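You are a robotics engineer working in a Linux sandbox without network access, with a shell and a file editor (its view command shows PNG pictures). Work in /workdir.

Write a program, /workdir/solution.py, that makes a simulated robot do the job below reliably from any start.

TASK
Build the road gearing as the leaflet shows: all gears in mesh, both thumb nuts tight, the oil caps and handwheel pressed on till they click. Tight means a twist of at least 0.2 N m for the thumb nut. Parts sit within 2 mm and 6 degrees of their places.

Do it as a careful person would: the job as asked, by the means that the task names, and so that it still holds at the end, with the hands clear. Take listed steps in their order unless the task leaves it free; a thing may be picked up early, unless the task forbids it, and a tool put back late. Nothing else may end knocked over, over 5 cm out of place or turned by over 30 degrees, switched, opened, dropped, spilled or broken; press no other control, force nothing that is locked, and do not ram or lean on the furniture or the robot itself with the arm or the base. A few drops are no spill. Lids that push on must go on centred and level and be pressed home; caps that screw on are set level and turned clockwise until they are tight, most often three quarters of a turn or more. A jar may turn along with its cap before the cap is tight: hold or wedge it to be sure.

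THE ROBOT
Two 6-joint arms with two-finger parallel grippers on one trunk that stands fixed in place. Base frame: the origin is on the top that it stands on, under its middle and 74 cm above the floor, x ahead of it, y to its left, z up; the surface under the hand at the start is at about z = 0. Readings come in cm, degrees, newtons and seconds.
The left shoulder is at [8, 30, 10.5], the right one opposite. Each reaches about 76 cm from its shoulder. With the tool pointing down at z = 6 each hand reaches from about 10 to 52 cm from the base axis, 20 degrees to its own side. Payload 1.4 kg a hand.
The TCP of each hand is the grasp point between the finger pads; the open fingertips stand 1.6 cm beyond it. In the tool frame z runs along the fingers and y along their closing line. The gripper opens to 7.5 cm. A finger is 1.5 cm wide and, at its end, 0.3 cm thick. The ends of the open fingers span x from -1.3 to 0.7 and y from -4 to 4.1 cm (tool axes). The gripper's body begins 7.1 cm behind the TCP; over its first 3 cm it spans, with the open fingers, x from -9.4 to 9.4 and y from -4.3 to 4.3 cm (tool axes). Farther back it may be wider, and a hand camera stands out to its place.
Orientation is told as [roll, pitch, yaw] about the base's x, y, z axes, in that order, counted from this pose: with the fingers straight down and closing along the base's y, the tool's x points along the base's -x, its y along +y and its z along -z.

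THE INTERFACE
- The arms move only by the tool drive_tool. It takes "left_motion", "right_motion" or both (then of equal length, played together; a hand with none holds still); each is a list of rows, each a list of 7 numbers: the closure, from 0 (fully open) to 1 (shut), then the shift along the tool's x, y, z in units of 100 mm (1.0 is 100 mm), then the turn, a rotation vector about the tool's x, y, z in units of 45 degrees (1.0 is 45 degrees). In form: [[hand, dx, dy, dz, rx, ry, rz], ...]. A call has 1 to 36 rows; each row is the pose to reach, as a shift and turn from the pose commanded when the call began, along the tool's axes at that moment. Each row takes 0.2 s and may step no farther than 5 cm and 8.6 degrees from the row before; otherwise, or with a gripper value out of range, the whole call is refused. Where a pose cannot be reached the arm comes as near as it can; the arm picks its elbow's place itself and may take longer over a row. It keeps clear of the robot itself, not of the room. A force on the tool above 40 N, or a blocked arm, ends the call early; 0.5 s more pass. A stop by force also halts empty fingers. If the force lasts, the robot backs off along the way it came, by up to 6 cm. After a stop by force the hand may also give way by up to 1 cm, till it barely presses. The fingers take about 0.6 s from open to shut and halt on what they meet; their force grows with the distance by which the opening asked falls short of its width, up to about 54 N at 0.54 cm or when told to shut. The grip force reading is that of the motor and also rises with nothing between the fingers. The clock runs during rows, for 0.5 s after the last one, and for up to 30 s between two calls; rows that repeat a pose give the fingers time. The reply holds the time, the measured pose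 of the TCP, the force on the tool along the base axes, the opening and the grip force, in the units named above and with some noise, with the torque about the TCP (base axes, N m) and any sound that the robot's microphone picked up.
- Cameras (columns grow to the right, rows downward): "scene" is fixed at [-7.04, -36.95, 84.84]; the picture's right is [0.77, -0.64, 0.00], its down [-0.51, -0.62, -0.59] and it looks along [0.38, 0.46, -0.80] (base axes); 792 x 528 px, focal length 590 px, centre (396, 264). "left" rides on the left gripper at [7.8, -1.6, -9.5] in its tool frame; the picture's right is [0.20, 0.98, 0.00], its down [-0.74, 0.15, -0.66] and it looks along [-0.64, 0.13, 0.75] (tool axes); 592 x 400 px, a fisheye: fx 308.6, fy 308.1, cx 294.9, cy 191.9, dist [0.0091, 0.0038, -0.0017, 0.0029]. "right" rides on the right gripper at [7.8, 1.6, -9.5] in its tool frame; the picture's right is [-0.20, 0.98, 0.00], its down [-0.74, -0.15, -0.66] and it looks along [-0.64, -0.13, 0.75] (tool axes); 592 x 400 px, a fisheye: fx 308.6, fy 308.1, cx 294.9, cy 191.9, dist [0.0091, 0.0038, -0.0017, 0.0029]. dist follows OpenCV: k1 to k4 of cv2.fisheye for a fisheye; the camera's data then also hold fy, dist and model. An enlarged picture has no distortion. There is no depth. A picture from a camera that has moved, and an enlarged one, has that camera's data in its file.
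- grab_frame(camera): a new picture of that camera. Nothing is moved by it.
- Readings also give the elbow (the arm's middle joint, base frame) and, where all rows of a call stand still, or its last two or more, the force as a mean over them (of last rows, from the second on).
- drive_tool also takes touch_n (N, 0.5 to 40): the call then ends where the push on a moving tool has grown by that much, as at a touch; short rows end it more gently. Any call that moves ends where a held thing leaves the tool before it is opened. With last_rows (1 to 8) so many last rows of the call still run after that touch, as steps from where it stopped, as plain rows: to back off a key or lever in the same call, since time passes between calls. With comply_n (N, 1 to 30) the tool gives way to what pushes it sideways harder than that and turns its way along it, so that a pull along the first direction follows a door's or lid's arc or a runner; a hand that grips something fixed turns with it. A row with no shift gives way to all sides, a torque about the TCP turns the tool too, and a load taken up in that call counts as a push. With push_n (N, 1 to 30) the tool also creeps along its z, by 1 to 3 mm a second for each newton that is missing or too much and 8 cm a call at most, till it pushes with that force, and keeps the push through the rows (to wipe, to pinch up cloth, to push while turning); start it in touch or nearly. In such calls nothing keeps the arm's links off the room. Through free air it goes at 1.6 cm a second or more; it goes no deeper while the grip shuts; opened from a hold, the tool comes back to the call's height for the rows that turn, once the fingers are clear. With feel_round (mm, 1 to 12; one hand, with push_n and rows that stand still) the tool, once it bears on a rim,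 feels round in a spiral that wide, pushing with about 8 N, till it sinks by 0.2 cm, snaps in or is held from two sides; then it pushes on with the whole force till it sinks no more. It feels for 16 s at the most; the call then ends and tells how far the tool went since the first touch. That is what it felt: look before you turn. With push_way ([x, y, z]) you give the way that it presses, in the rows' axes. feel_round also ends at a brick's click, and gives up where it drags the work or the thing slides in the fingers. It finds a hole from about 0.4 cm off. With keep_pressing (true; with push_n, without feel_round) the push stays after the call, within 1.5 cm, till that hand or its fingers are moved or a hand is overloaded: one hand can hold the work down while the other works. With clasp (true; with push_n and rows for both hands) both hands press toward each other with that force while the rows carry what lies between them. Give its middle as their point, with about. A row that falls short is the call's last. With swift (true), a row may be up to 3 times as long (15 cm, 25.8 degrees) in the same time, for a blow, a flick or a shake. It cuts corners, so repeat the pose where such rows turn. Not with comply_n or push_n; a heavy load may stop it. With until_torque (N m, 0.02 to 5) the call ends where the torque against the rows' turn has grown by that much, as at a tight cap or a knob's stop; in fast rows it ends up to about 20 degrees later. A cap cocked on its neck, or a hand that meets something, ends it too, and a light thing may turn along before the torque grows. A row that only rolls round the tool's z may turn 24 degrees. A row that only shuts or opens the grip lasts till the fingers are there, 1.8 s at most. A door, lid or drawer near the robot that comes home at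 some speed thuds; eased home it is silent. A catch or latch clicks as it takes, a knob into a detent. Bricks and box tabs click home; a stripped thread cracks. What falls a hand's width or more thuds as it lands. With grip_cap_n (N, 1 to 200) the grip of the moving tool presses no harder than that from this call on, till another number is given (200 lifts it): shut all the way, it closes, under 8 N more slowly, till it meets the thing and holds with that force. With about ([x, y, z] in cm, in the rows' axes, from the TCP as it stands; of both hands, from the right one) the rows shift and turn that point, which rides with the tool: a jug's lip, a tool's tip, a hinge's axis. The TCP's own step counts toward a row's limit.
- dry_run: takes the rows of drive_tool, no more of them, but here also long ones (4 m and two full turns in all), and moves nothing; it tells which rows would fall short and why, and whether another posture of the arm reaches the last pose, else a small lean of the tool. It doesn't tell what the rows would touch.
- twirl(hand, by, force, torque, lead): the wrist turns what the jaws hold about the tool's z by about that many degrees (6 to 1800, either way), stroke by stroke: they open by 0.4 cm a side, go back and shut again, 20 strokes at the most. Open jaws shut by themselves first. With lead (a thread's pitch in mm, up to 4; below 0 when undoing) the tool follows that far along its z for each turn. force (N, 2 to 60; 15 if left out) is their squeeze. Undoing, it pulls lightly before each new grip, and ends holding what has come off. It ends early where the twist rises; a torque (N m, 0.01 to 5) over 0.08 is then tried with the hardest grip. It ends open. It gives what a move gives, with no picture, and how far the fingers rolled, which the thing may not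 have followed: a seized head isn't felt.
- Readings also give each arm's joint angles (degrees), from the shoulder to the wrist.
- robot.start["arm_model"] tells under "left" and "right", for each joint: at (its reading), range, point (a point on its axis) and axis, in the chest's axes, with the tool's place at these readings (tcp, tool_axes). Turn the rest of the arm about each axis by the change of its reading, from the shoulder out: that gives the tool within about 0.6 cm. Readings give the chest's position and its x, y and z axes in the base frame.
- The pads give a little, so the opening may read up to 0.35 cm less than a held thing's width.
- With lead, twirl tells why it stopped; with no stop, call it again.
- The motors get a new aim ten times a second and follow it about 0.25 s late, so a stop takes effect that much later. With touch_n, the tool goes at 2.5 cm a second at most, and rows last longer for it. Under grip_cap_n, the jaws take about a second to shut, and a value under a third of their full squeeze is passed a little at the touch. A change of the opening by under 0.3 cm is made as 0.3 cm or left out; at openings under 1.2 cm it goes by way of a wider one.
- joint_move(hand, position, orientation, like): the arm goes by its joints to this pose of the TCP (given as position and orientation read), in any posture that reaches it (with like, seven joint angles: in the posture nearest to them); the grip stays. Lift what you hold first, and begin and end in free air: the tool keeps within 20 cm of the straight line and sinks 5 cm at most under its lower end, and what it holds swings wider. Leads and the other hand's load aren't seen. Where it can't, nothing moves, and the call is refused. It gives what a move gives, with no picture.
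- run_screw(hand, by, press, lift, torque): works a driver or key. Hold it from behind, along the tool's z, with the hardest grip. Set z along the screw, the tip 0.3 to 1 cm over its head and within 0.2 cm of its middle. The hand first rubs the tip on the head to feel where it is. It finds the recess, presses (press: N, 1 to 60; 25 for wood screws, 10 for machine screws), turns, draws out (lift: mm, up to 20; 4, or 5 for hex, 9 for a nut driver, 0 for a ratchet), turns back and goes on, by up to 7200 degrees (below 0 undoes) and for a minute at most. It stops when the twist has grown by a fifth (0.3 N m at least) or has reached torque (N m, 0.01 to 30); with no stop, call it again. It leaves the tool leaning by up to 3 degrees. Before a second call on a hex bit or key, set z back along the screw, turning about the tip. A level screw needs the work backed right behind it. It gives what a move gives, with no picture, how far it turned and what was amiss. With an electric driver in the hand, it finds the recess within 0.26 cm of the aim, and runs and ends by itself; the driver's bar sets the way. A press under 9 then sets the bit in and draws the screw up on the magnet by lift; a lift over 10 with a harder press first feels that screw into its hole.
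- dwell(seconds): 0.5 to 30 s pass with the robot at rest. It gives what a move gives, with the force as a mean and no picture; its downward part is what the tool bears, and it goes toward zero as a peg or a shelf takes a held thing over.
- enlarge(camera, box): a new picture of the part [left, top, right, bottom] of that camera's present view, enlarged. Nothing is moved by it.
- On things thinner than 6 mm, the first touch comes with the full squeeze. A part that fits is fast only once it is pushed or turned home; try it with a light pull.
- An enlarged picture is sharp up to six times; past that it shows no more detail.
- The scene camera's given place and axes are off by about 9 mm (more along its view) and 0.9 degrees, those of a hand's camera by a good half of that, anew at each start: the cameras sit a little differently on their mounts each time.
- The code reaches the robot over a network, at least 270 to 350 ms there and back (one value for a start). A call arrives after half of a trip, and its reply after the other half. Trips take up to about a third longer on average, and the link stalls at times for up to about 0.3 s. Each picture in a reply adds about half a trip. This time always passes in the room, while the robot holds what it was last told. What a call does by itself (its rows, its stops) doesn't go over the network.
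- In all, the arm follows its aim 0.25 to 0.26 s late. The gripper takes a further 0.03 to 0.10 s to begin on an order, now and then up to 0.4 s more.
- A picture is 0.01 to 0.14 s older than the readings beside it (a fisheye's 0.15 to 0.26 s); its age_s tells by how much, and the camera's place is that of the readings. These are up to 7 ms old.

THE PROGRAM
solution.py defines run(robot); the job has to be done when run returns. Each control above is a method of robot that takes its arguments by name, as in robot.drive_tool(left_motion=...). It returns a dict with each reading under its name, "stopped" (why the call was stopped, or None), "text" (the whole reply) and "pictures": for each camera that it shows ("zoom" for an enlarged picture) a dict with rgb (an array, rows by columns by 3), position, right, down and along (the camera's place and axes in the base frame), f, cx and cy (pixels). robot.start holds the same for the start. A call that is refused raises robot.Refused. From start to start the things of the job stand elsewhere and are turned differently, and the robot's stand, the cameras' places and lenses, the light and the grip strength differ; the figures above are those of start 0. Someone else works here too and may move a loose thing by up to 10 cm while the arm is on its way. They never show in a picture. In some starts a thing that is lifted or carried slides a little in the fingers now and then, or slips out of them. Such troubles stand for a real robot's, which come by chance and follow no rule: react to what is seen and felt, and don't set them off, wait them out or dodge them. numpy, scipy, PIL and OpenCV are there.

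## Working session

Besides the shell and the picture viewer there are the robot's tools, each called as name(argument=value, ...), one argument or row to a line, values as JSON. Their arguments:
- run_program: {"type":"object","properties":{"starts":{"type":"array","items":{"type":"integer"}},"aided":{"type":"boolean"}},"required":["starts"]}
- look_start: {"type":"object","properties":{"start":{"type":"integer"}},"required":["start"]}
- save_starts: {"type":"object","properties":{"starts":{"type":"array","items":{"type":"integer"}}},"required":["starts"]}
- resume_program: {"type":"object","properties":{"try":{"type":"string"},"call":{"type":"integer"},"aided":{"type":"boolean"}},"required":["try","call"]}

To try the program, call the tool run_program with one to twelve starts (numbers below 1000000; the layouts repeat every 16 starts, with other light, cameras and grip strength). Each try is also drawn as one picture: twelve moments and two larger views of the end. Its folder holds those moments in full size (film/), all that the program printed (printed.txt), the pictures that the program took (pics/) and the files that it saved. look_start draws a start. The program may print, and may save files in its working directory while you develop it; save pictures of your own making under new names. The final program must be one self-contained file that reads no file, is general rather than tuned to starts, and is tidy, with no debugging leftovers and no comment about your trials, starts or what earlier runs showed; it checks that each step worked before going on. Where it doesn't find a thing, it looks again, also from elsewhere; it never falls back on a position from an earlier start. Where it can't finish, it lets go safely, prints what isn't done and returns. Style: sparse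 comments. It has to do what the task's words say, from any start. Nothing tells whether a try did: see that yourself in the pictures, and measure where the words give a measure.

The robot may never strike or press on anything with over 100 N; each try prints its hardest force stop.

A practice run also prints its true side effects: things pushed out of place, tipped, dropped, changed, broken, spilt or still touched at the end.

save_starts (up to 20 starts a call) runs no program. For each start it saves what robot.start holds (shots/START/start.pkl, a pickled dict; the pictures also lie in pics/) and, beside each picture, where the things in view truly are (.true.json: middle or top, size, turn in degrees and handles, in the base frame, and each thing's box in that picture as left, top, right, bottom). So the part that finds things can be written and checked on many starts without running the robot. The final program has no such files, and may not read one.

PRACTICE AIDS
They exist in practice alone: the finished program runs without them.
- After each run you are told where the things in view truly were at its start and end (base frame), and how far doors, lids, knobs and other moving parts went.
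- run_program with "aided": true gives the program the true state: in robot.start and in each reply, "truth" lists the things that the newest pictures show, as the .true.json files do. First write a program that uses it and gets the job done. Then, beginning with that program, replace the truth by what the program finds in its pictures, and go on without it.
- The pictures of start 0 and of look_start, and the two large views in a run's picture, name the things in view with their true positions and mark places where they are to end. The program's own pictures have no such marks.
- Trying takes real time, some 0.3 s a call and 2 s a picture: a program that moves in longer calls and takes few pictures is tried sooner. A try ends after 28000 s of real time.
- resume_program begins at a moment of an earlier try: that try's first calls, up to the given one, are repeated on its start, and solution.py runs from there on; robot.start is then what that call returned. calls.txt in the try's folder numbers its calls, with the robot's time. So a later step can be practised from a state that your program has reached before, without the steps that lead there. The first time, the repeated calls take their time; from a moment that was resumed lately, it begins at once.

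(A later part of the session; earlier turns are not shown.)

```bash
cd /workdir && cat src/50_arm.py src/55_plan.py
```

```text
# ---------------------------------------------------------------- an arm

ERROR_SPREAD = np.array([0.02, 0.012, 0.025, 0.045, 0.045, 0.045] + [0.55] * 3 + [0.007] * 3 + [1.8, 1.8, 1.0])
MODEL_NOISE = np.diag([0.1] * 3 + [0.25 * DEG] * 3) ** 2
LAG = 0.2 * DEG
STIFFNESS = 100 * np.array([80, 80, 80, 10, 10, 10.0])


class Arm:
    """One arm. Its poses are true ones in the world; error holds the joints' offsets, the camera's and the stand's."""

    def __init__(self, robot, name):
        self.robot, self.name, self.reply = robot, name, robot.start
        model = robot.start['arm_model'][name]
        self.root = pose(p=np.add([*model['point'][0][:2], model['point'][1][2]], [0, 0, robot.start['chest position'][2]]))
        span = np.array(model['range'], float)[[0, 1, 3, 4, 5, 6]] - np.array([0, 0, 0, 0, 90, 0])[:, None]
        span *= np.sign([model['axis'][0][2], 1, 1, 1, 1, 1])[:, None]
        self.low, self.high = span.min(1) * DEG, span.max(1) * DEG
        self.low[2] = max(self.low[2], BEND + 8 * DEG)
        self.first = View(robot.start['pictures'][name])
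        self.lens = inv(self.reading()) @ self.first.read
        self.station = np.eye(4)
        self.error, self.spread = np.zeros(15), np.diag(ERROR_SPREAD ** 2)
        self.sightings, self.mount_seen = [], None
        self.fix = np.eye(4)
        self.command = self.reading()
        self.opening, self.squeeze = FULL_GAP, None
        self.load = self.hold = self.held_gap = None
        self.clicked, self.shunned, self.beside = False, [], Solid([])

    def get(self, key):
        return np.array(self.reply[f'{self.name}_{key}'], float)

    def reading(self):
        roll, pitch, yaw = self.get('orientation') * DEG
        return pose(spin(EZ, yaw) @ spin(EY, pitch) @ spin(EX, roll) @ DOWN, self.get('position'))

    def read_joints(self, T):
        return pose_to_joints(inv(self.root) @ T)

    @property
    def q(self):
        return self.read_joints(self.reading())

    @property
    def gap(self):
        return float(self.get('finger_gap'))

    def base(self, error=None):
        return self.station @ self.root @ pose(p=(self.error if error is None else error)[12:])

    def mount(self, error=None):
        return twist((self.error if error is None else error)[6:12]) @ self.lens

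    def forward(self, q, error=None):
        return self.base(error) @ joints_to_pose(q + (self.error if error is None else error)[:6])

    def inverse(self, T):
        return pose_to_joints(inv(self.base()) @ T) - self.error[:6]

    def slack(self, q):
        return np.nan_to_num(np.minimum(q - self.low, self.high - q).min(-1), nan=-1.0)

    @property
    def T(self):
        return self.forward(self.q) @ self.fix

    def strain(self, q, point, force):
        """How far beyond q the soft joints must aim for a point of the tool to push with that force."""
        here = apply(self.forward(q), point)
        return np.stack([(apply(self.forward(q + 1e-5 * d), point) - here) @ force for d in np.eye(6)], -1) / (1e-5 * STIFFNESS)

    def camera_misfit(self, error, q, T):
        return untwist(inv(T) @ self.forward(q, error) @ self.mount(error))

    def calibrate(self):
        q, T, root = (np.array(a) for a in zip(*self.sightings))

        def residuals(e):
            r = (root @ self.camera_misfit(e, q, T)[..., None])[..., 0]
            r = r / np.maximum(1, norm(r) / 4)[:, None] ** 0.5
            seen = [] if self.mount_seen is None else self.mount_seen[1] @ (e[6:12] - self.mount_seen[0])
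            return np.concatenate([r.ravel(), e / ERROR_SPREAD, seen])
        for _ in range(3):
            r = residuals(self.error)
            J = np.stack([(residuals(self.error + 1e-5 * d) - r) / 1e-5 for d in np.eye(15)], 1)
            self.spread = np.linalg.inv(J.T @ J)
            self.error = self.error - self.spread @ J.T @ r

    def sight_fingers(self, views):
        """Learns the camera's place from the open fingers, which stand still while the ground changes."""
        view = copy.copy(views[0])
        view.img, view.T = np.mean([v.img for v in views], 0), self.lens
        view.hidden, view.tensors = np.zeros_like(view.hidden), {}
        z = np.concatenate([np.linspace(1.35, -1.0, 16), np.linspace(-1.35, -3.5, 20)])
        edge = [np.stack([0.6 + 0 * z, FULL_GAP / 2 + finger_thickness(z + dz), z + dz], 1) for dz in (0, 0.01)]
        X = np.concatenate([edge[0], grid([0.55], FULL_GAP / 2 + np.array([0.02, 0.08, 0.14]), [TIP])])
        D = np.concatenate([unit(edge[1] - edge[0]), np.tile(-EY, (3, 1))])
        c = Contour(np.concatenate([X, X * [1, -1, 1]]), np.concatenate([D, D * [-1, 1, -1]]))
        T = search(view, np.eye(4), np.eye(4), c, [1.6, 1.6, 1.6, 0, 0, 0], 4000)
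        fit = refine(view, T, np.eye(4), np.diag(2 * ERROR_SPREAD[6:12]) ** 2, lambda _: c, [3, 2, 1.5], np.eye(4), 0.5)
        if fit.support > 0.7:
            self.mount_seen = untwist(inv(fit.T)), np.linalg.cholesky(np.linalg.inv(fit.cov)).T
        return fit

    def camera_doubt(self, q):
        T = self.forward(q) @ self.mount()
        J = np.stack([self.camera_misfit(self.error + 1e-5 * d, q, T) / 1e-5 for d in np.eye(15)], 1)
        return J @ self.spread @ J.T + MODEL_NOISE

    def picture(self, box=None):
        if box is None:
            view = View(self.robot.grab_frame(camera=self.name)['pictures'][self.name], self)
        else:
            view = View(self.robot.enlarge(camera=self.name, box=[int(round(b)) for b in box])['pictures']['zoom'], self)
        view.q = self.read_joints(view.read @ inv(self.lens))
        view.T = self.forward(view.q) @ self.fix @ self.mount()
        return view

    def zoom(self, centre, radius):
        """An enlarged picture of a ball in the world, or None where it is out of view."""
        view = self.first
        view.T = self.T @ self.mount()
        size = np.array([view.w, view.h])
        uv, half = view.project(centre), np.clip(radius * view.scale(centre), 40, view.h / 2 - 1)
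        if not view.inside(uv, 3):
            return None
        uv = np.clip(uv, half, size - half)
        return self.picture([*(uv - half), *(uv + half)])

    def shade(self, view):
        """Marks as hidden what the hand and its load cover in one of its own views."""
        tool = view.T @ inv(self.mount())
        for X in [*hand_hulls(self.gap), *(self.load.kind.solid.at(self.hold).corners() if self.load else ())]:
            view.paint(view.hidden, apply(tool, X), 0.012 * view.f[0])
        return view

    def localise(self, view):
        """Corrects the view and the arm's pose by the bed plate, if enough of it shows."""
        doubt = self.camera_doubt(view.q)
        vague = np.sqrt(np.trace(doubt[3:, 3:])) > 1.5 * DEG
        believed, view.T = view.T, self.forward(view.q) @ self.mount()
        rough = find_bed(view, [0, 0], 22, yaws(3, 13, -12)) if vague else None
        fit = sight_bed(view, 2 * doubt, [40, 25, 14, 7, 4, 2.5, 2] if vague else [12, 6, 3.5, 2.5, 2], np.eye(4) if rough is None else rough)
        log('  bed', fit.count, fit.support)
        if fit.count < (200 if vague else 50) or fit.support < (0.7 if vague else 0.35):
            view.T = believed
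            return False
        if fit.count > 140 and all(np.abs(view.q - s[0]).max() > 6 * DEG for s in self.sightings):
            self.sightings.append((view.q, fit.T, np.linalg.cholesky(np.linalg.inv(MODEL_NOISE + 4 * fit.cov)).T))
            self.calibrate()
        self.seen_at(view, fit.T)
        return True

    def seen_at(self, view, T):
        view.T, self.fix = T, inv(self.forward(view.q)) @ T @ inv(self.mount())

    def rows(self, poses):
        steps = untwist(inv(self.command) @ np.array(poses))
        wide = np.flatnonzero(norm(steps[:, 3:]) > 165 * DEG)
        return [[float(x) for x in (1 - self.opening / FULL_GAP, *(s[:3] / 10), *(s[3:] / (45 * DEG)))]
                for s in (steps[:wide[0]] if len(wide) else steps)]

    def drive(self, poses, **options):
        """Plays poses (as the robot reads them), one a row. Returns why it stopped, or None."""
        poses = list(poses)
        if self.squeeze is not None:
            options['grip_cap_n'] = self.squeeze
        while poses:
            rows = self.rows(poses[:36])
            self.reply = self.robot.drive_tool(**{f'{self.name}_motion': rows}, **options)
            self.command, poses = poses[len(rows) - 1], poses[len(rows):]
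            self.clicked |= any(sound in str(self.reply.get('heard')) for sound in ('snap', 'click'))
            stopped = self.reply['stopped'] or ('out of reach' if 'out of reach' in self.reply['text'] else None)
            if stopped:
                log('  stopped:', stopped[:150], self.get('contact_force'))
                self.command = self.reading()
            if self.load and self.gap < self.held_gap - 0.5:
                raise Trouble(f'the {self.load.kind.name} slipped out of the fingers')
            if stopped:
                return stopped
        return None

    def play(self, path, pace=3.5, rest=1, **options):
        """Follows a dense path of joint readings, easing in and out; pace is in cm a row."""
        poses = self.root @ joints_to_pose(path)
        hops = untwist(inv(poses[:-1]) @ poses[1:])
        effort = np.maximum(norm(hops[:, :3]) / pace, norm(hops[:, 3:]) / min(7.5 * DEG, pace * 4 * DEG))
        length = np.concatenate([[0], np.cumsum(effort + 1e-9)])
        n = int(np.ceil(length[-1])) + (2 if length[-1] > 1.5 else 0)
        speed = np.minimum(np.minimum(np.arange(1, n + 1), np.arange(n, 0, -1)) / 2, 1)
        marks = np.cumsum(speed) / speed.sum() * length[-1]
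        q = np.stack([np.interp(marks, length, path[:, j]) for j in range(6)], 1)
        poses = list(self.root @ joints_to_pose(q))
        return self.drive(poses + poses[-1:] * rest, **options)

    def follow(self, path, pace, free=True, **options):
        """Plays a path a little ahead of the joints' friction, and learns from where a free move comes to rest."""
        lead = LAG * np.clip(np.diff(path, axis=0) / np.abs(np.diff(path, axis=0)).max(1, initial=1e-9)[:, None] * 12, -1, 1)
        stopped = self.play(np.vstack([self.read_joints(self.command), path[1:] + lead]), pace, **options)
        if free and not stopped:
            felt = self.root @ joints_to_pose(self.q + lead[-1])
            self.command = self.command @ twist(0.45 * untwist(inv(self.command) @ felt))
        return stopped

    def travel(self, stops, pace=3.5):
        """Goes by joints through the given joint readings."""
        self.fix = np.eye(4)
        stopped = self.follow(joint_path([self.q, *stops]), pace)
        if stopped:
            raise Trouble(f'the {self.name} arm was stopped: {stopped}')

    def trace(self, poses, pace=1.5, **options):
        """Goes through true poses that lie close together."""
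        path = self.inverse(np.array(poses) @ inv(self.fix))
        if self.slack(path).min() < 0:
            raise Trouble(f'the {self.name} arm is at its limit')
        return self.follow(path, pace, **options)

    def move(self, *stops, pace=1.5, **options):
        """Goes in straight lines through true poses."""
        return self.trace(line([self.T, *stops]), pace, **options)

    def settle(self, T, points, within=0.05, tries=3):
        """Brings points of the tool frame to where they are with the tool at T."""
        for _ in range(tries):
            stopped = self.move(T)
            if stopped:
                raise Trouble(f'the {self.name} arm was stopped: {stopped}')
            if np.max(norm((apply(self.T, points) - apply(T, points)) * [1, 1, 0.4])) < within:
                break

    def lean(self, q, point, forces):
        """Aims beyond the joint readings q, so that a point of the tool pushes down with these forces in turn."""
        return self.drive([self.root @ joints_to_pose(q + self.strain(q, point, -f * EZ)) for f in forces])

    def grip(self, opening, squeeze=None):
        self.opening, self.squeeze = float(np.clip(opening, 0, FULL_GAP)), squeeze or self.squeeze
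        return self.drive([self.command] * 2)


def joint_path(stops, step=1.5 * DEG):
    path = [np.array(stops[:1])]
    for a, b in zip(stops, stops[1:]):
        path.append(np.linspace(a, b, int(np.abs(b - a).max() / step) + 2)[1:])
    return np.concatenate(path)


def line(stops, step=0.4):
    poses = [stops[0]]
    for a, b in zip(stops, stops[1:]):
        d = untwist(inv(a) @ b)
        poses += list(a @ twist(np.linspace(0, d, int(max(norm(d[:3]), 12 * norm(d[3:])) / step) + 2)[1:]))
    return np.array(poses)


# ---------------------------------------------------------------- planning

PAD = np.array([0.02, 0.0, 1.0])
SPINS = pose(spin(EZ, around(24)))


@dataclass(eq=False)
class Part:
    kind: object
    T: np.ndarray
    seat: object = None
    sure: bool = False
    moves: int = 0

    @property
    def centre(self):
        return apply(self.T, self.kind.middle)


@dataclass(eq=False)
class Seat:
    """A part's place: its foot begins to engage at the height entry and comes to rest at z."""
    kind: object
    y: float
    z: float
    entry: float
    part: Part = None
    done: bool = False
    presses: int = 0

    @property
    def T(self):
        return pose(p=[0, self.y, self.z])


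@dataclass
class Grasps:
    """Tool poses in a part's frame, with the width held, a cost and the pitch in degrees for each."""
    G: np.ndarray
    width: np.ndarray
    cost: np.ndarray
    pitch: np.ndarray


@functools.cache
def grasps_of(kind):
    rows = []
    if kind is BRIDGE:
        for y, yaw, pitch, back in itertools.product((0.5, 3.0, -2.0), (90, -90), range(-30, 31, 6), (-0.5, -0.1, 0.3, 0.5)):
            R = tool_pose([0, 0, 0], yaw * DEG, pitch * DEG)[:3, :3]
            rows.append((pose(R, [0, y, 0.45] - R @ (PAD + back * EZ)), 2.4, abs(y - 0.5) / 2 + 2 * back + 1, pitch))
    else:
        for (k, z), pitch, back in itertools.product(enumerate(kind.grips), np.arange(-90, 91, 6), (0, 0.22, 0.42)):
            R = tool_pose([0, 0, 0], 0, pitch * DEG)[:3, :3]
            rows.append((pose(R, z * EZ - R @ (PAD + back * EZ)), kind.width(z), 0.7 * k + 2 * back, pitch))
    fits = [(kind.solid.distance(apply(G, balls(w + 0.7)[:, :3])) - balls(w + 0.7)[:, 3]).min() > 0.12 for G, w, *_ in rows]
    return Grasps(*(np.array(column) for column in zip(*itertools.compress(rows, fits))))


@functools.cache
def sized_balls(gap):
    return hand_balls(gap)


def balls(gap):
    return sized_balls(round(float(gap), 1))


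def to_segment(P, a, b):
    a, b = np.asarray(a, float)[..., None, :], np.asarray(b, float)[..., None, :]
    t = np.clip(((P - a) * (b - a)).sum(-1) / ((b - a) ** 2).sum(-1), 0, 1)
    return norm(P - a - t[..., None] * (b - a))


def self_room(arm, q):
    """How far the joint readings q keep the hand beyond the robot's own margin to its body."""
    limbs, hand = limb_points(q), balls(5.0)[::3]
    hand = np.concatenate([hand, balls(5.0)[-8:]])
    P = np.concatenate([apply(joints_to_pose(q), hand[:, :3]), limbs[:, -2:]], 1)
    r, mast = np.append(hand[:, 3], [3, 3]), [0.9, 0] - arm.root[:2, 3]
    return np.min([(to_segment(P, -10 * EZ, 0 * EZ) - r).min(1) - 7.0,
                   (to_segment(P, SHOULDER * ring(q[:, 0]), limbs[:, 2]) - r).min(1) - 6.0,
                   (norm(P[..., :2] - mast) - r).min(1) - 2.5, norm(limbs[..., :2] - mast).min(1) - 5.0], 0)


def room(arm, q, solid, gap, laden=False):
    """Spare room of the arm (and its load) at joint readings q; more is asked far from the pads."""
    hand = balls(gap)
    if laden and arm.load:
        hand = np.concatenate([hand, np.pad(apply(arm.hold, arm.load.kind.skin), ((0, 0), (0, 1)))])
    need = hand[:, 3] + 0.08 + 0.07 * norm(hand[:, :3] - PAD) * (hand[:, 3] > 0)
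    spare = (solid.distance(apply(arm.forward(q), hand[:, :3]), 8.5) - need).min(1)
    limbs = apply(arm.base(), limb_points(q + arm.error[:6]))
    return np.minimum(spare, solid.distance(limbs, 9.0).min(1) - 5.5)


def stand_solid(arm):
    """The arm's column, its foot plate and the mast."""
    x, y, z = arm.root[:3, 3]
    mast = Solid([drum(5.4, 0, 4), drum(4.6, 4, 10), rod(np.array([1, 0, 5.0]), np.array([-16, 0, 70.0]), 2.8, 0), slab([-12, 0, 68], [4, 6, 4])])
    return (Solid([drum(4.6, -z, 2), slab([0, 0, 0.2 - z], [3.9, 10.2, 0.2])]) + mast.at(pose(p=[-x, -y, -z]))).at(arm.base())


def rod(a, b, radius, beyond):
    return pose(aligning(EZ, unit(b - a)), (a + b) / 2), np.array([radius, radius, norm(b - a) / 2 + beyond, radius])


def arm_solid(arm, q=None):
    q = arm.q if q is None else q
    true = q + arm.error[:6]
    limbs, bend = limb_points(true), true[1] + true[2]
    crook = limbs[2] + 6 * (np.sin(bend) * EZ - np.cos(bend) * ring(true[0]))
    shoulder, elbow, crook, wrist, hand = apply(arm.base(), [SHOULDER * ring(true[0]), limbs[2], crook, limbs[7], limbs[9]])
    return (Solid([rod(shoulder, elbow, 4.6, 3), rod(elbow, crook, 5.8, 3.8), rod(crook, wrist, 5, 3.5), rod(wrist, hand, 5, 3)])
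            + Solid([slab([-4.4, 0, -11.5], [5.6, 5.5, 7]), slab([-2.2, 0, -1.5], [3.2, 4.6, 3.2]),
                     slab([5, 0, -11], [5.5, 3.5, 3])]).at(arm.forward(q)))


def reach_costs(arm, poses, solid, gaps, lifts):
    """For each tool pose, a cost (inf if it can't be) of standing there and at the given lifts above it."""
    cost, solid = np.zeros(len(poses)), solid + arm.beside
    for level, lift in enumerate(lifts):
        alive = np.flatnonzero(cost < np.inf)
        q = arm.inverse(pose(p=np.multiply.outer(np.broadcast_to(lift, len(poses))[alive], EZ)) @ poses[alive])
        slack = arm.slack(q)
        for bad in arm.shunned:
            slack[np.abs(q - bad).max(1) < 9 * DEG] = 0
        stretch = np.clip(1 - q[:, 2] / (70 * DEG), 0, 1)
        cost[alive] += np.where(slack > 3.5 * DEG, np.clip(1 - slack / (14 * DEG), 0, 1) * 0.8 + 0.5 * stretch, np.inf)
        alive, q = alive[slack > 3.5 * DEG], q[slack > 3.5 * DEG]
        for gap in np.unique(gaps[alive]):
            pick = gaps[alive] == gap
            own, spare = self_room(arm, q[pick]), room(arm, q[pick], solid, gap)
            cost[alive[pick]] += np.where((own > 0) & (spare > 0), np.clip(1 - own / 4, 0, 1) * 1.5
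                                          + np.clip(1 - spare / (0.8 if level else 0.4), 0, 1), np.inf)
    return cost


def find_route(arm, goal, solid, margin=1.3):
    """Joint readings to pass on a clear way to goal, or None. Near its ends the way may be as narrow as they are."""
    ends, gap = np.array([arm.q, goal]), max(arm.gap, arm.opening)
    at_ends, own_at_ends, corners = room(arm, ends, solid, gap, True), self_room(arm, ends), [[0, 0, 1.6], [8, 0, -10], [-9, 0, -8]]

    def clear(Q, ease):
        P = apply(arm.forward(Q), corners)
        away = np.stack([norm(P - end).max(1) for end in apply(arm.forward(ends), corners)], 1)
        need = np.minimum((at_ends - 0.15 + 0.2 * ease * away).min(1), margin * ease ** 0.5)
        own = np.minimum((own_at_ends - 0.3 + 0.15 * ease * away).min(1), 3.0 * ease ** 0.5)
        return (self_room(arm, Q) > own) & (room(arm, Q, solid, gap, True) > need)

    T, rng = arm.forward(ends), np.random.default_rng(0)
    lifted = [arm.inverse(S) for d in (3, 7) for S in (shifted(T, d * EZ), T @ pose(p=-d * EZ))]
    stops = [Q - angle * DEG * np.eye(6)[1] for Q in [ends] + lifted for angle in ((10, 22, 36) if Q is ends else (0, 16))]
    share, spread = rng.uniform(-0.3, 1.3, (500, 1)).clip(0, 1), rng.uniform(0.3, 1.3, (500, 1))
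    strewn = ends[0] + share * (goal - ends[0]) + spread * rng.normal([0, -14, -8, 0, 0, 0], [14, 14, 14, 25, 22, 25], (500, 6)) * DEG
    for count, ease in ((0, 1.0), (200, 1.0), (500, 0.25)):
        nodes = np.concatenate(stops + [strewn[:count]])
        nodes = nodes[arm.slack(nodes) > DEG]
        nodes = np.concatenate([ends, nodes[clear(nodes, ease)]])
        lengths, passed = (np.abs(nodes[:, None] - nodes) * [1.5, 2, 1.5, 1, 1, 1]).max(2) + 0.1, set()
        for _ in range(400):
            before, route = dijkstra(lengths, indices=1, return_predecessors=True)[1], [0]
            while before[route[-1]] >= 0:
                route.append(before[route[-1]])
            if len(route) == 1:
                break
            for a, b in zip(route, route[1:]):
                path = joint_path(nodes[[a, b]], 2 * DEG)[1:]
                if (a, b) not in passed and not (clear(path[::4], ease).all() and clear(path, ease).all()):
                    lengths[a, b] = lengths[b, a] = np.inf
                    break
                passed.add((a, b))
            else:
                return list(nodes[route[1:]])
    return None
```

```bash
cd /workdir && cat src/57_chart.py src/58_bench.py
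```

```text
# ---------------------------------------------------------------- charts of the table

def ramp(x, level, width):
    return np.clip((x - level) / width + 0.5, 0, 1)


def swell(mask, cells):
    size = 2 * int(round(abs(cells))) + 1
    shape = cv2.getStructuringElement(cv2.MORPH_ELLIPSE, (size, size))
    return (cv2.dilate if cells > 0 else cv2.erode)(np.uint8(mask), shape) > 0


class Chart:
    """A picture laid out on the level plane through middle."""

    def __init__(self, view, middle, half, step):
        marks = np.arange(-int(half / step), int(half / step) + 1) * step
        self.view, self.middle, self.step, self.n = view, np.array(middle, float), step, len(marks)
        self.P = self.middle + np.stack([*np.meshgrid(marks, marks), np.zeros((self.n, self.n))], -1)
        uv, blur = view.project(self.P), 0.35 * step * view.scale(self.middle)
        self.seen = view.shows(uv) & (apply(inv(view.T), self.P)[..., 2] > 1)
        self.rgb = view.sample(uv, cv2.GaussianBlur(view.img, (0, 0), max(blur, 0.4)))
        self.shows = {}

    def sort_colours(self, plain):
        """Tells the materials by their colour against the table's, which most of the plain cells show."""
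        c = np.log(self.rgb + 10) @ np.float32([[1 / 3, 1, 0], [1 / 3, -1, 1], [1 / 3, 0, -1]])
        plain = plain & self.seen if (plain & self.seen).sum() > 50 else np.ones_like(plain)
        base = usual = np.median(c[plain], 0)
        for width in (0.25, 0.15):
            weight = np.float32(plain & (norm((c - base) * [0.5, 1.5, 1.5]) < width))[..., None]
            small = cv2.resize(np.dstack([c * weight, weight]), None, fx=0.25, fy=0.25, interpolation=cv2.INTER_AREA)
            sums = cv2.resize(cv2.GaussianBlur(small, (0, 0), 1.5 / self.step), (self.n, self.n))
            base = (sums[..., :3] + 0.01 * usual) / (sums[..., 3:] + 0.01)
        light, a, b = np.moveaxis(c - base, -1, 0)
        red, green = ramp(a - 0.6 * b, 0.28, 0.1), ramp(-a, 0.25, 0.06) * ramp(-b, -0.25, 0.1)
        self.shows = dict(red=red, green=green, yellow=ramp(b, 0.15, 0.08) * (1 - red), bright=ramp(light, 0.7, 0.15) * (1 - green),
                          gold=ramp(b + 0.25 * light, 0.3, 0.08) * ramp(light, -0.2, 0.2),
                          grey=ramp(-0.8 * a - 0.6 * b, 0.11, 0.05) * (1 - green),
                          wood=ramp(light, 0.15, 0.08) * ramp(-np.hypot(a, b), -0.13, 0.05),
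                          bare=ramp(-np.hypot(a, b), -0.1, 0.05) * ramp(-np.abs(light + 0.05), -0.25, 0.15))

    def stamp(self, solid, grow=0.0):
        """The cells that a solid hides."""
        mask, eye = np.zeros((self.n, self.n), np.uint8), self.view.T[:3, 3]
        for X in solid.corners():
            X = eye + (X - eye) * (self.middle[2] - eye[2]) / np.minimum(X[:, 2:] - eye[2], -2.0)
            cells = np.clip(4 * (X - self.P[0, 0])[:, :2] / self.step, -3e4, 3e4)
            cv2.fillConvexPoly(mask, cv2.convexHull(cells.round().astype(np.int32)), 1, shift=2)
        return swell(mask, grow / self.step)

    def scan(self, layers, turns):
        """Slides layers of (solid, evidence) over the chart in each of the turns. Gives the best area of evidence and its pose."""
        best = -np.inf, None
        for T in shifted(turns, self.middle * [1, 1, 0]):
            total = sum(cv2.filter2D(np.float32(evidence * self.seen), -1, np.float32(self.stamp(solid.at(T))), borderType=cv2.BORDER_CONSTANT)
                        for solid, evidence in layers) * self.step ** 2
            if total.max() > best[0]:
                best = total.max(), shifted(T, self.P.reshape(-1, 3)[total.argmax()] - self.middle)
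        return best


def yaws(step, last=180, first=0):
    return pose(spin(EZ, np.arange(first, last, step) * DEG))


# ---------------------------------------------------------------- what lies on the bench

BED_MARKS = Solid([drum(1.19, 2.6, 3.6, 0, y) for y in BUSH_Y] + [drum(0.4, 2.6, STUD_TOP, 0, y) for y in STUD_Y]
                  + [drum(0.6, 2.6, 3.0, x, y) for x, y, _ in BOLTS])
BED = Solid([slab([0, 0, 0.95], [5.4, 15.8, 0.95]), slab([0, 0, 1.3], [*PLATE[:2], 1.3])]) + BED_MARKS
TABLE = Solid([slab([0, 0, -10], [200, 200, 10])])
REST = Solid([slab([0, 0, 0.15], [0.75, 10, 0.15])] + [slab([0, y, 0.6], [2, 0.7, 0.6]) for y in (-10.2, 10.2)])
LEAN = pose(spin(EY, 35 * DEG))
LEAFLET = (Solid([slab([0.5, 0, 15], [0.5, 21, 15])]).at(LEAN)
           + Solid([slab([x, 0, (x - 1.5) * 0.7], [1.5, 21, (x - 1.5) * 0.7]) for x in np.arange(4.5, 18, 3)]))


def sheet_at(z, half):
    return Solid([slab([0, 0, z], [*half[:2], 0])])


def find_bed(view, middle, half, turns):
    """The bed's pose, roughly, where a view puts it."""
    chart = Chart(view, [*middle[:2], PLATE[2]], half, 0.5)
    area, T = chart.scan([(sheet_at(PLATE[2], PLATE), 2 * ramp(redness(chart.rgb), 0.2, 0.1) - 1)], turns)
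    return T if area > 40 else None


def lies(kind, T):
    return kind is BRIDGE or abs(T[2, 2]) < 0.9


def long_axes(kind, T):
    """Level axes with x along a lying part."""
    return spin(EZ, heading(T[:3, 1 if kind is BRIDGE else 2])) if lies(kind, T) else np.eye(3)


def reversed_pose(kind, T):
    return turned(T, apply(T, kind.middle), EZ, np.pi)


def touch_down(kind, T, way, solid):
    """Slides a part along a rising way, and tips a long one, to the lowest pose in which it rests on the solid."""
    steps, solid, best = np.arange(-3, 4, 0.05)[:, None] * way / way[2], solid.widened(-0.35), (np.inf, T)
    for drop in np.arange(-1.0, 1.01, 0.2) if lies(kind, T) and kind.extent > 3 else [0.0]:
        S = turned(T, apply(T, kind.middle), long_axes(kind, T)[:, 1], drop / kind.extent)
        clear = solid.distance(apply(S, kind.skin) + steps[:, None], 0.5).min(1) > -0.02
        if clear.any():
            best = min(best, (steps[clear.argmax(), 2] + 0.1 * abs(drop), shifted(S, steps[clear.argmax()])), key=lambda b: b[0])
    return best[1]


@functools.cache
def postures(kind):
    """Sets of poses, round the origin, in which a part may come to rest."""
    if kind is BRIDGE:
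        return [yaws(3) @ pose(p=[0, -kind.middle[1], 0.6])]
    sets = [np.eye(4)[None]]
    for tilt in (101.7, 70) if kind is PINION else () if kind in (DOUBLE, FINAL, WHEEL, NUT) else (90,):
        T = pose(spin(EY, tilt * DEG)) @ pose(p=-kind.middle)
        T = shifted(T, -apply(T, kind.skin)[:, 2].min() * EZ)
        sets.append(yaws(10 if kind.height > 4 else 20, 180 if kind.two_ended else 360) @ T)
    return sets


class Bench:
    """What is known of the table: the furniture, the parts, and where it was seen to be bare."""

    def __init__(self, robot):
        self.robot, self.arms = robot, [Arm(robot, 'left'), Arm(robot, 'right')]
        self.parts, self.furniture, self.marks = [], BED, BED_MARKS
        self.decks = [(PLATE[2], sheet_at(PLATE[2], PLATE))]
        self.scene = self.rest = self.cells = self.bare = None
        self.fence, self.last_seen = Solid([]), {}

    def things(self, *without):
        carried = [a.load for a in self.arms]
        return sum((p.kind.solid.at(p.T) for p in self.parts if p not in without and p not in carried), Solid([]))

    def solid(self, *without):
        return TABLE + self.fence + self.furniture + self.things(*without)

    def robot_solid(self):
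        return sum((arm_solid(a) + stand_solid(a) for a in self.arms), Solid([]))

    def blocker(self, view, part=None):
        """The function that tells which world points would hide a part from a view."""
        solid, arm = TABLE + self.furniture + self.things(part), view.arm
        if arm is None:
            return lambda X: solid.distance(X, 0.05) < -0.05
        tool = view.T @ inv(arm.mount())
        if arm.load not in (None, part):
            solid += arm.load.kind.solid.at(tool @ arm.hold)
        return lambda X: (solid.distance(X, 0.05) < -0.05) | in_fingers(apply(inv(tool), X), arm.gap, 0.05)

    def missing(self):
        """The kinds of which too few are known. One of two look-alikes stands in for the other."""
        spare = {kind: sum(p.kind is kind for p in self.parts) - n for kind, n in KIT.items()}
        return [kind for kind, n in spare.items() if n < 0 and n + max(spare.get(RIVAL.get(kind), 0), 0) < 0]

    def in_range(self, P):
        x, y, _ = np.moveaxis(apply(inv(self.arms[0].station), P), -1, 0)
        return (x > -1) & (x < 62) & (np.abs(y) < 53)

    def scene_view(self, X=None, margin=0.0):
        """The scene camera's picture, or an enlarged one of the points X."""
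        if X is None:
            view = View(self.robot.grab_frame(camera='scene')['pictures']['scene'])
        else:
            uv, size = self.scene.project(X), np.array([self.scene.w, self.scene.h])
            pad = margin * self.scene.scale(np.mean(X, 0))
            box = [*np.clip(uv.min(0) - pad, 0, size - 30), *np.clip(uv.max(0) + pad, 30, size)]
            view = View(self.robot.enlarge(camera='scene', box=[int(b) for b in box])['pictures']['zoom'])
        if self.scene is not None:
            view.T = self.scene.T
            view.hidden = view.cover(self.robot_solid(), 0.8 * view.scale(0 * EZ))
        return view

    def find_station(self):
        """Finds the bed, and by it where the robot and the scene camera stand in the world."""
        self.scene = self.scene_view()
        rough = find_bed(self.scene, [30, 0], 45, yaws(5))
        if rough is None:
            raise Trouble('the bed is not to be seen')
        view, fits = self.scene_view(apply(rough, grid([-6, 6], [-17, 17], [PLATE[2]]))), []
        for turn in yaws(180, 360):
            view.T = inv(rough @ turn) @ self.scene.read
            J = np.stack([untwist(inv(view.T) @ twist(1e-4 * d) @ view.T) / 1e-4 for d in np.diag([1, 1, 0, 0, 0, 3 * DEG])], 1)
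            fits.append(sight_bed(view, np.diag([1, 1, 1.5, DEG, DEG, DEG]) ** 2 + J @ J.T, [20, 12, 7, 4, 2.5, 2]))
        self.scene.T = max(fits, key=lambda f: f.support).T
        bed = self.scene.read @ inv(self.scene.T)
        for arm in self.arms:
            arm.station = inv(pose(spin(EZ, heading(bed[:3, 0])), bed[:3, 3] * [1, 1, 0]))

    def chart(self, view, middle=(0, 0, 0), half=64, step=0.25):
        """A chart of what a view shows beside the known things."""
        chart = Chart(view, middle, half, step)
        covered = chart.stamp(self.furniture, 0.35)
        chart.seen &= ~chart.stamp(self.things() + self.marks, 0.25) & self.in_range(chart.P)
        chart.sort_colours(~covered)
        chart.open = chart.seen & ~covered
        chart.shows['red'] *= ~chart.stamp(BED, 0.6)
        chart.shows['yellow'] *= np.where(covered, chart.shows['gold'], 1)
        return chart

    def find_furniture(self):
        """Finds the leaflet on its stand, the block with the axles and pillars, the bridge and its rest."""
        view, ahead = self.scene_view(), heading(self.arms[0].station[:3, 0]) / DEG
        chart = self.chart(view, apply(self.arms[0].station, [45, 0, 0]), 45, 0.4)
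        paper = chart.shows['grey'] - chart.shows['bare']
        area, T = chart.scan([(Solid([slab([0, 0, 1], [0, 21, 1])]).at(LEAN), paper), (Solid([slab([-0.8, 0, 0], [0.8, 21, 0])]), -paper)],
                             yaws(2, ahead + 31, ahead - 30))
        if area > 45:
            self.furniture, self.marks = self.furniture + LEAFLET.at(T), self.marks + LEAFLET.at(T)
        self.find_block(view)
        self.explore(view, self.scene_view, [BRIDGE])
        for bridge in (p for p in self.parts if p.kind is BRIDGE):
            chart = self.chart(self.scene_view(bridge.centre[None], 22), bridge.centre * [1, 1, 0], 22, 0.15)
            area, T = chart.scan([(REST, (chart.shows['wood'] - chart.shows['bare']) * chart.open)], yaws(3))
            self.rest = T if area > 12 else pose(long_axes(BRIDGE, bridge.T) @ spin(EZ, np.pi / 2), bridge.centre * [1, 1, 0])
            self.furniture += REST.at(self.rest)
            bridge.T = touch_down(BRIDGE, bridge.T, view.T[:3, 3] - bridge.centre, self.solid(bridge))
            log('rest', area, T[:2, 3], heading(T[:3, 0]) / DEG)

    def find_block(self, view):
        chart = self.chart(view, 2 * EZ, 64, 0.4)
        area, T = chart.scan([(sheet_at(2, BLOCK.half), (chart.shows['wood'] - 0.5 * chart.shows['bare']) * chart.open)], yaws(4))
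        if area < 40:
            return
        close = self.scene_view(apply(T, grid([-12.5, 12.5], [-6, 6], [0, 7])), 2.5)
        fit = max((locate(close, BLOCK, T @ turn, [2, 2, 0, 0, 0, 0.08], [1.5, 1.5, 0.01, 0.001, 0.001, 0.1], self.blocker(close), effort=1500)
                   for turn in yaws(180, 360)), key=lambda f: f.score)
        log('block', area, fit.T[:2, 3], heading(fit.T[:3, 0]) / DEG, fit.score)
        self.furniture, self.marks = self.furniture + BLOCK.solid.at(fit.T), self.marks + BLOCK.marks.at(fit.T)
        self.decks.append((2.0, sheet_at(2, BLOCK.half).at(fit.T)))
        self.parts += [Part(kind, pose(p=p)) for kind, feet in ((AXLE, BLOCK.axles), (PILLAR, BLOCK.pillars)) for p in apply(fit.T, feet)]

    def explore(self, view, enlarged, kinds=tuple(KIT)):
        """Identifies what a view shows beside the known things; enlarged(points, margin) gives closer pictures."""
        chart = self.chart(view)
        self.cells, bare = chart.P, swell(chart.open & (chart.shows['bare'] > 0.3), 1) & chart.open
        self.bare = bare if self.bare is None else self.bare | bare
        odd = chart.seen & (sum(chart.shows[c] for c in {c for kind in kinds for c in kind.colours}) > 0.5)
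        count, labels = cv2.connectedComponents(np.uint8(swell(swell(odd, -1), 2)))
        blobs = [chart.P[(labels == k) & odd] for k in range(1, count)]
        for X in sorted((X for X in blobs if 0.8 < len(X) * chart.step ** 2 < 150), key=lambda X: norm(X.mean(0)))[:25]:
            if not set(kinds) & set(self.missing()):
                break
            middle = (X.min(0) + X.max(0)) / 2
            half = max(norm(X - middle).max() + 3, 7)
            close = enlarged(middle[None], half)
            for _ in range(0 if close is None else 4):
                part = self.identify(close, X, middle, half, kinds)
                if part is None:
                    break
                self.parts.append(part)

    def identify(self, view, X, middle, half, kinds):
        """The part that best explains what is still unknown near the table points X, or None."""
        chart = self.chart(view, middle, half, 0.1)
        blob = np.zeros((chart.n, chart.n), bool)
        blob[tuple(np.clip((X - chart.P[0, 0])[:, 1::-1] / chart.step + 0.5, 0, chart.n - 1).astype(int).T)] = True
        blob, eye = swell(blob, 8) & chart.seen, view.T[:3, 3]
        odd = blob & (sum(chart.shows[c] for c in ('red', 'green', 'yellow', 'grey')) > 0.5)
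        level = next((z for z, top in self.decks if (chart.stamp(top) & odd).sum() > 0.85 * odd.sum()), 0.0)
        kinds = [k for k in kinds if k not in (AXLE, PILLAR) or k in self.missing()]
        matches = {k: np.max([chart.shows[c] for c in k.colours], 0) * blob for k in kinds}
        plain, guesses = chart.shows['bare'] * chart.open, []

        def likeness(kind, T):
            """How well the part's outline at T holds its colours in and keeps them out."""
            inner, whole = chart.stamp(kind.matt.at(T)), chart.stamp(kind.solid.at(T), 0.1)
            if not inner.any() or view.shows(view.project(chart.P[inner])).mean() < 0.8:
                return 0.0
            lit = matches[kind] * (1 - chart.shows['yellow'] + chart.shows['gold']).clip(0, 1)
            return float(((matches[kind] - plain)[inner].sum() - 1.5 * lit[swell(whole, 5) & ~whole].sum()) / inner.sum())
        for kind in (k for k in kinds if matches[k].sum() * chart.step ** 2 > 0.7):
            for turns in postures(kind):
                area, T = chart.scan([(kind.matt, matches[kind] - plain)], turns)
                guesses.append((likeness(kind, T) + 0.1 * np.log(max(area, 0.1)), shifted(T, (eye - T[:3, 3]) * level / eye[2]), kind))
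        guesses = sorted((g for g in guesses if g[0] > 0.3), key=lambda g: -g[0])[:6]
        best, merit = None, 0.55
        for weight, T, kind in (g for g in guesses if g[0] > guesses[0][0] - 0.4):
            fit = self.fit_loose(view, kind, T, 0.4, self.blocker(view), True)
            worth = fit.score + 0.5 * likeness(kind, fit.T) - 0.12 * (kind is not PINION and lies(kind, T) != (kind in (CAP, BRIDGE)))
            log('    guess', kind.name, 'lies' if lies(kind, T) else '', weight, fit.score, worth)
            note('guess', view, kind, fit)
            if fit.score > 0.28 and worth > merit and self.things().distance(apply(fit.T, kind.middle)) > 0:
                best, merit = Part(kind, fit.T), worth
        if best and (best.kind.extent > 3 and lies(best.kind, best.T) or self.furniture.distance(apply(best.T, best.kind.skin)).min() < -0.6):
            best.T = touch_down(best.kind, best.T, eye - best.centre, self.solid())
        log('  found', best and best.kind.name, best.centre if best else middle, merit)
        note('identify', chart, best, guesses)
        return best

    def fit_loose(self, view, kind, T, reach, blocked, unsure=False):
        """Fits a loose part near T; if its posture is unsure, also reversed and leaning."""
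        starts, span, doubt = [T], [reach, reach, 0, 0, 0, 0], [reach, reach, 0.1, 0.01, 0.01, 0.001]
        axes, centre = long_axes(kind, T), apply(T, kind.middle)
        if kind is BRIDGE:
            span[5], doubt[2:] = 0.05, [0.5, 0.25, 0.04, 0.1]
            starts += [turned(T, centre, axes[:, 0], roll) for roll in (-0.4, 0.4) if unsure]
        elif lies(kind, T):
            span[5], doubt[5] = 0.2, 0.2
            if kind.extent > 2.5:
                span[4], doubt[2], doubt[4] = 0.2 * unsure, 0.3, 0.15
        if unsure and lies(kind, T) and not kind.two_ended:
            starts += [reversed_pose(kind, S) for S in starts]
        return max((locate(view, kind, S, span, doubt, blocked, axes) for S in starts), key=lambda f: f.score)
```

```bash
cd /workdir && sed -n 1,270p src/60_hands.py
```

```text
# ---------------------------------------------------------------- moving about and looking

class Lookout(Bench):
    """Moves the arms clear of all things, and looks with their cameras."""

    def other(self, arm):
        return self.arms[arm is self.arms[0]]

    def stance(self, arm, swing=48, bends=(-12, 78, 62)):
        return np.array([np.sign(arm.root[1, 3]) * swing, *bends, 0, 0]) * DEG

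    def park(self, arm):
        if np.abs(arm.q - self.stance(arm)).max() > 3 * DEG:
            self.go(arm, self.stance(arm), make_way=False)

    def go(self, arm, q, margin=1.3, make_way=True):
        other = self.other(arm)
        if make_way:
            self.park(other)
        stops = find_route(arm, q, self.solid() + arm_solid(other) + stand_solid(other), margin)
        arm.shunned.append(q)
        if stops is None:
            raise Trouble(f'there is no clear way for the {arm.name} arm')
        arm.travel(stops, 3.0 if arm.load else 4.0)
        arm.shunned.pop()

    @contextlib.contextmanager
    def arms_aside(self):
        """Swings the parked arms to where they hide least from the scene camera."""
        view = View(self.robot.start['pictures']['scene'])
        uv = view.project(grid(np.arange(2, 58, 2), np.arange(-46, 48, 2), [1]))
        for arm in self.arms:
            stances = [self.stance(arm, swing, bends) for bends in ((-12, 78, 62), (12, 52, 65)) for swing in (48, 22, 70, 90, 115)]
            hidden = [view.sample(uv, view.cover(arm_solid(arm, q).at(inv(arm.station))))[view.inside(uv)].mean() for q in stances]
            arm.travel([stances[np.argmin(hidden + 0.003 * np.arange(len(stances)))]])
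        try:
            yield
        finally:
            for arm in self.arms:
                arm.travel([self.stance(arm)])

    def survey(self):
        """Gets to know the bench and the arms."""
        for arm in self.arms:
            arm.travel([arm.inverse(tool_pose(arm.T[:3, 3] + [-8, 0, 3], 0, -5 * DEG)), self.stance(arm)])
        with self.arms_aside():
            self.find_station()
            self.find_furniture()
            self.explore(self.scene_view(), self.scene_view)
        self.set_fence()
        for arm in self.arms:
            self.calibrate(arm)
        self.mind_each_other()
        self.sweep()

    def mind_each_other(self):
        for arm, other in (self.arms, self.arms[::-1]):
            arm.beside = arm_solid(other, self.stance(other)) + stand_solid(other)

    def set_fence(self):
        """Keeps the arms over the area that the job's own things take up."""
        station = self.arms[0].station
        P = apply(inv(station), [np.zeros(3), *(p.centre for p in self.parts)])
        far, left, right = max(P[:, 0].max() + 10, 66), max(P[:, 1].max() + 10, 55), min(P[:, 1].min() - 10, -55)
        self.fence = Solid([slab([far + 20, 0, 40], [20, 150, 40]), slab([40, left + 20, 11], [60, 20, 11]),
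                            slab([40, right - 20, 11], [60, 20, 11])]).at(station)

    def calibrate(self, arm):
        """Looks at the bed from several postures to learn where the hand truly is."""
        s = scatter(4000)
        poses = tool_pose(s[:, :3] * [10.5, 22, 3.2] + [-2.5, 0, 16.7], s[:, 3] * np.pi, s[:, 4] * 35 * DEG)
        uv = arm.first.pixels(apply(inv(poses @ arm.mount()), grid([-4, 4], [-14, 0, 14], [PLATE[2]])))
        Q = arm.inverse(poses[(arm.first.inside(uv, 15) & (uv[..., 1] < 0.58 * arm.first.h)).sum(1) >= 5])
        Q = Q[arm.slack(Q) > 3 * DEG]
        Q = Q[(room(arm, Q, self.solid(), FULL_GAP) > 2.5) & (self_room(arm, Q) > 4)]
        tried, views = [], []
        while len(arm.sightings) < 7 and len(tried) < min(14, len(Q)):
            novelty = np.min([norm(Q - q) for q in tried], 0) if tried else -norm(Q - np.median(Q, 0))
            tried.append(Q[novelty.argmax()])
            with contextlib.suppress(Trouble):
                self.go(arm, tried[-1], 3.0)
                views.append(arm.picture())
                arm.localise(views[-1])
                note('calibrate', views[-1])
        if len(arm.sightings) < 3:
            raise Trouble(f'the {arm.name} hand could not make out the bed')
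        arm.sight_fingers(views)
        arm.calibrate()
        log('calibrated', arm.name, len(tried), arm.mount_seen is not None, arm.error[:6] / DEG, arm.error[6:9], arm.error[12:])

    def stand_over(self, target, distance, shun=None):
        """Brings a hand's camera to look down on the target, if need be from elsewhere than the place shun."""
        A = grid(around(24), np.arange(-45, 46, 15) * DEG, np.arange(-30, 31, 15) * DEG, [1, 1.35])
        R, options = spin(EZ, A[:, 0]) @ spin(EY, A[:, 1]) @ spin(EX, A[:, 2]) @ DOWN, []
        for arm in self.arms:
            poses = pose(R, target) @ pose(p=-apply(arm.mount(), distance * A[:, 3:] * unit([0, -0.3, 1])))
            eye, Q = apply(poses, arm.mount()[:3, 3]), arm.inverse(poses)
            cost = reach_costs(arm, poses, self.solid().widened(1.0), np.full(len(R), FULL_GAP), (0.0, -1.0)) + 2 * A[:, 3]
            cost += 8 * (1 - unit(eye - target)[:, 2]) + 0.4 * np.abs(Q - arm.q).max(1) + 0.5 * (arm is not self.active())
            cost += 0 if shun is None else 5 * (norm(eye - shun) < 0.5 * distance)
            options += [(cost[k], arm, Q[k]) for k in np.argsort(cost)[:4] if cost[k] < np.inf]
        for _, arm, q in sorted(options, key=lambda o: o[0]):
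            with contextlib.suppress(Trouble):
                arm.opening = FULL_GAP
                self.go(arm, q)
                return arm
        raise Trouble('no hand can look there')

    def active(self):
        return max(self.arms, key=lambda arm: np.abs(arm.q - self.stance(arm)).max())

    def explore_with(self, arm):
        def masked(view):
            if view is not None:
                limbs = Solid(arm_solid(arm).slabs[:2])
                view.hidden = view.cover(limbs + arm_solid(self.other(arm)) + sum(map(stand_solid, self.arms), Solid([])), 4)
                return arm.shade(view)
        view = masked(arm.picture())
        note('explore', view)
        self.explore(view, lambda X, margin: masked(arm.zoom(X[0], margin)))

    def sweep(self, wanted=tuple(KIT), near=None):
        """Looks with the hands' cameras wherever the table has not been seen bare, till the wanted kinds are all known."""
        P = self.cells
        weight = self.in_range(P) * np.exp(-(norm(P) / 35) ** 2 if near is None else -norm(P - near) / 12)
        for _ in range(14):
            if not set(wanted) & set(self.missing()):
                return
            known = self.furniture + self.things() + sum(map(stand_solid, self.arms), Solid([]))
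            unseen = swell(~self.bare & (known.distance(P + 0.2 * EZ, 1.0) > 0.3), -2) * weight
            hope = cv2.GaussianBlur(np.float32(np.sqrt(cv2.GaussianBlur(unseen, (0, 0), 6))), (0, 0), 8) * (unseen > 0)
            if hope.max() <= 0:
                return
            target = P.reshape(-1, 3)[hope.argmax()]
            weight = weight * np.where(norm(P - target) < 6, 0.02, 1)
            log('sweep', target, [kind.name for kind in self.missing()])
            with contextlib.suppress(Trouble):
                self.explore_with(self.stand_over(target, 26))

    def search(self, kind, near):
        """Looks anew for a kind of part that is not where it was thought to be."""
        for arm in self.arms:
            self.park(arm)
        self.bare = None
        with self.arms_aside():
            self.explore(self.scene_view(), self.scene_view)
        self.sweep([kind], near)

    def sight(self, arm):
        """Corrects the arm's pose by the bridge once that is mounted, else by the bed."""
        view = arm.shade(arm.picture())
        bridge = next((p for p in self.parts if p.kind is BRIDGE and p.seat), None)
        if bridge:
            start = view.T = arm.forward(view.q) @ arm.mount()
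            fit = refine(view, bridge.T, start, 2 * arm.camera_doubt(view.q), outline_of(BRIDGE, view, self.blocker(view, bridge)),
                         [8, 5, 3, 2, 1.5], noise=0.7)
            log('  bridge', fit.count, fit.support)
        if bridge and fit.count > 40 and fit.support > 0.3:
            arm.seen_at(view, bridge.T @ inv(fit.T) @ start)
        else:
            arm.localise(view)
        log('  sight', arm.fix[:3, 3], rotvec(arm.fix[:3, :3]) / DEG)
        note('sight', view)

    def close_view(self, arm, kind, T, margin):
        view = arm.picture() if kind is BRIDGE else arm.zoom(apply(T, kind.middle), kind.extent + margin)
        if view is None:
            raise Trouble(f'the {kind.name} is out of view')
        return view

    def recheck(self, arm, part, unsure=False):
        """Measures a loose part from close by; one that isn't there is forgotten."""
        view = self.close_view(arm, part.kind, part.T, 2.5)
        kinds = [part.kind] + [RIVAL[k] for k in [part.kind] if k in RIVAL and not part.sure]
        fits = [self.fit_loose(view, kind, part.T, 1.0, self.blocker(view, part), unsure) for kind in kinds]
        best = int(np.argmax([fit.score - 0.03 * k for k, fit in enumerate(fits)]))
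        note('look', view, kinds[best], fits[best])
        log('  look', [fit.score for fit in fits], apply(fits[best].T, part.kind.middle) - part.centre)
        if fits[best].score < 0.3:
            self.forget(part)
            raise Trouble(f'the {part.kind.name} is not where it was')
        part.kind, part.T, part.sure = kinds[best], fits[best].T, True
        return view

    def forget(self, part):
        self.parts.remove(part)
        self.last_seen[part.kind] = part.centre * [1, 1, 0]

    def inspect(self, part):
        """Looks at a loose part from above, where it shows how it lies."""
        arm = self.stand_over(part.centre, 24 if part.kind is BRIDGE else 16)
        view = self.recheck(arm, part, True)
        if part.kind.extent > 3:
            part.T = touch_down(part.kind, part.T, view.T[:3, 3] - part.centre, self.solid(part))


# ---------------------------------------------------------------- taking and putting

@dataclass
class Way:
    """How an arm can hold a part at pose T: for each grasp a cost and the tool's pose."""
    arm: Arm
    T: np.ndarray
    cost: np.ndarray
    poses: np.ndarray
    spare: float


@dataclass
class Plan:
    """One grasp that takes a part from the pose start to goal, which is a seat's or a spare place on the table."""
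    arm: Arm
    part: Part
    start: np.ndarray
    goal: np.ndarray
    width: float
    pick: np.ndarray
    place: np.ndarray
    cost: float
    hold: np.ndarray
    opening: float
    seat: Seat = None


def hover_lift(kind, T, poses, least):
    return np.maximum(apply(T, kind.skin)[:, 2].max() + 1.4 - apply(poses, TIP * EZ)[..., 2], least)


def equivalents(kind, T):
    """The same pose with the upper end on top (either, if it lies) and x in the plumb plane through the axis."""
    if kind is BRIDGE:
        return [T]
    ends = [T, T @ pose(spin(EX, np.pi), kind.height * EZ)][:1 + kind.two_ended]
    if not lies(kind, T):
        return [max(ends, key=lambda S: S[2, 2])]
    across = [unit(np.cross(EZ, S[:3, 2])) for S in ends]
    return [pose(np.stack([np.cross(y, S[:3, 2]), y, S[:3, 2]], 1), S[:3, 3]) for S, y in zip(ends, across)]


def carried_over(kind, before, after, T):
    """A tool pose moved along with a part."""
    if kind is BRIDGE:
        return after @ inv(before) @ T
    a, b = before[:3, 2], after[:3, 2]
    return pose(aligning(a, b * np.sign(a @ b)), apply(after, kind.middle)) @ pose(p=-apply(before, kind.middle)) @ T


def way_to_hold(arm, kind, T, solid, least_lift, spare, wanted=True):
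    grasps = grasps_of(kind)
    poses = T @ (np.eye(4)[None] if kind is BRIDGE else SPINS)[None] @ grasps.G[:, None]
    usable = (np.abs(poses[..., 2, 1]) < (0.55 if kind is BRIDGE else 0.16)) & (poses[..., 2, 2] < 0.1) & np.reshape(wanted, (-1, 1))
    P, costs = poses[usable], np.full(usable.shape, np.inf)
    lift = hover_lift(kind, T, P, least_lift)
    gaps = np.broadcast_to(np.minimum(grasps.width[:, None] + spare, FULL_GAP), usable.shape)[usable]
    slant = np.minimum((np.arccos(-P[:, 2, 2].clip(-1, 1)) / (35 * DEG)) ** 2, 2.5)
    costs[usable] = reach_costs(arm, P, solid, gaps, (0.0, lift, lift / 2)) + slant + 4 * np.abs(P[:, 2, 1]) * (kind is not BRIDGE)
    return Way(arm, T, costs.min(1), poses[np.arange(len(poses)), costs.argmin(1)], spare)


def odd_grasps(kind, T, spare):
    """Tool poses strewn widely over a part at T. With each: how the shut fingers hold it, the width, the opening and a cost."""
    s = scatter(12000)
    point = apply(T, np.take(kind.grips, np.arange(len(s)), mode='wrap')[:, None] * EZ)
    widths = np.take([kind.width(z) for z in kind.grips], np.arange(len(s)), mode='wrap')
    yaw, askew, endwise = s[:, 0] * np.pi, 0 * widths, (s[:, 5] > 0.5) & (kind is CAP) & lies(kind, T)
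    if lies(kind, T):
        askew = s[:, 6] * 32 * DEG * (kind is CAP) * ~endwise
        yaw = heading(T[:3, 2]) + np.pi * (s[:, 0] > 0) + askew + np.pi / 2 * endwise
        point[endwise], widths[endwise] = apply(T, kind.middle), kind.height
    roll, pitch = s[:, 1] * np.where(lies(kind, T) & ~endwise, 20, 7) * DEG, (50 * s[:, 2] - 8) * DEG
```

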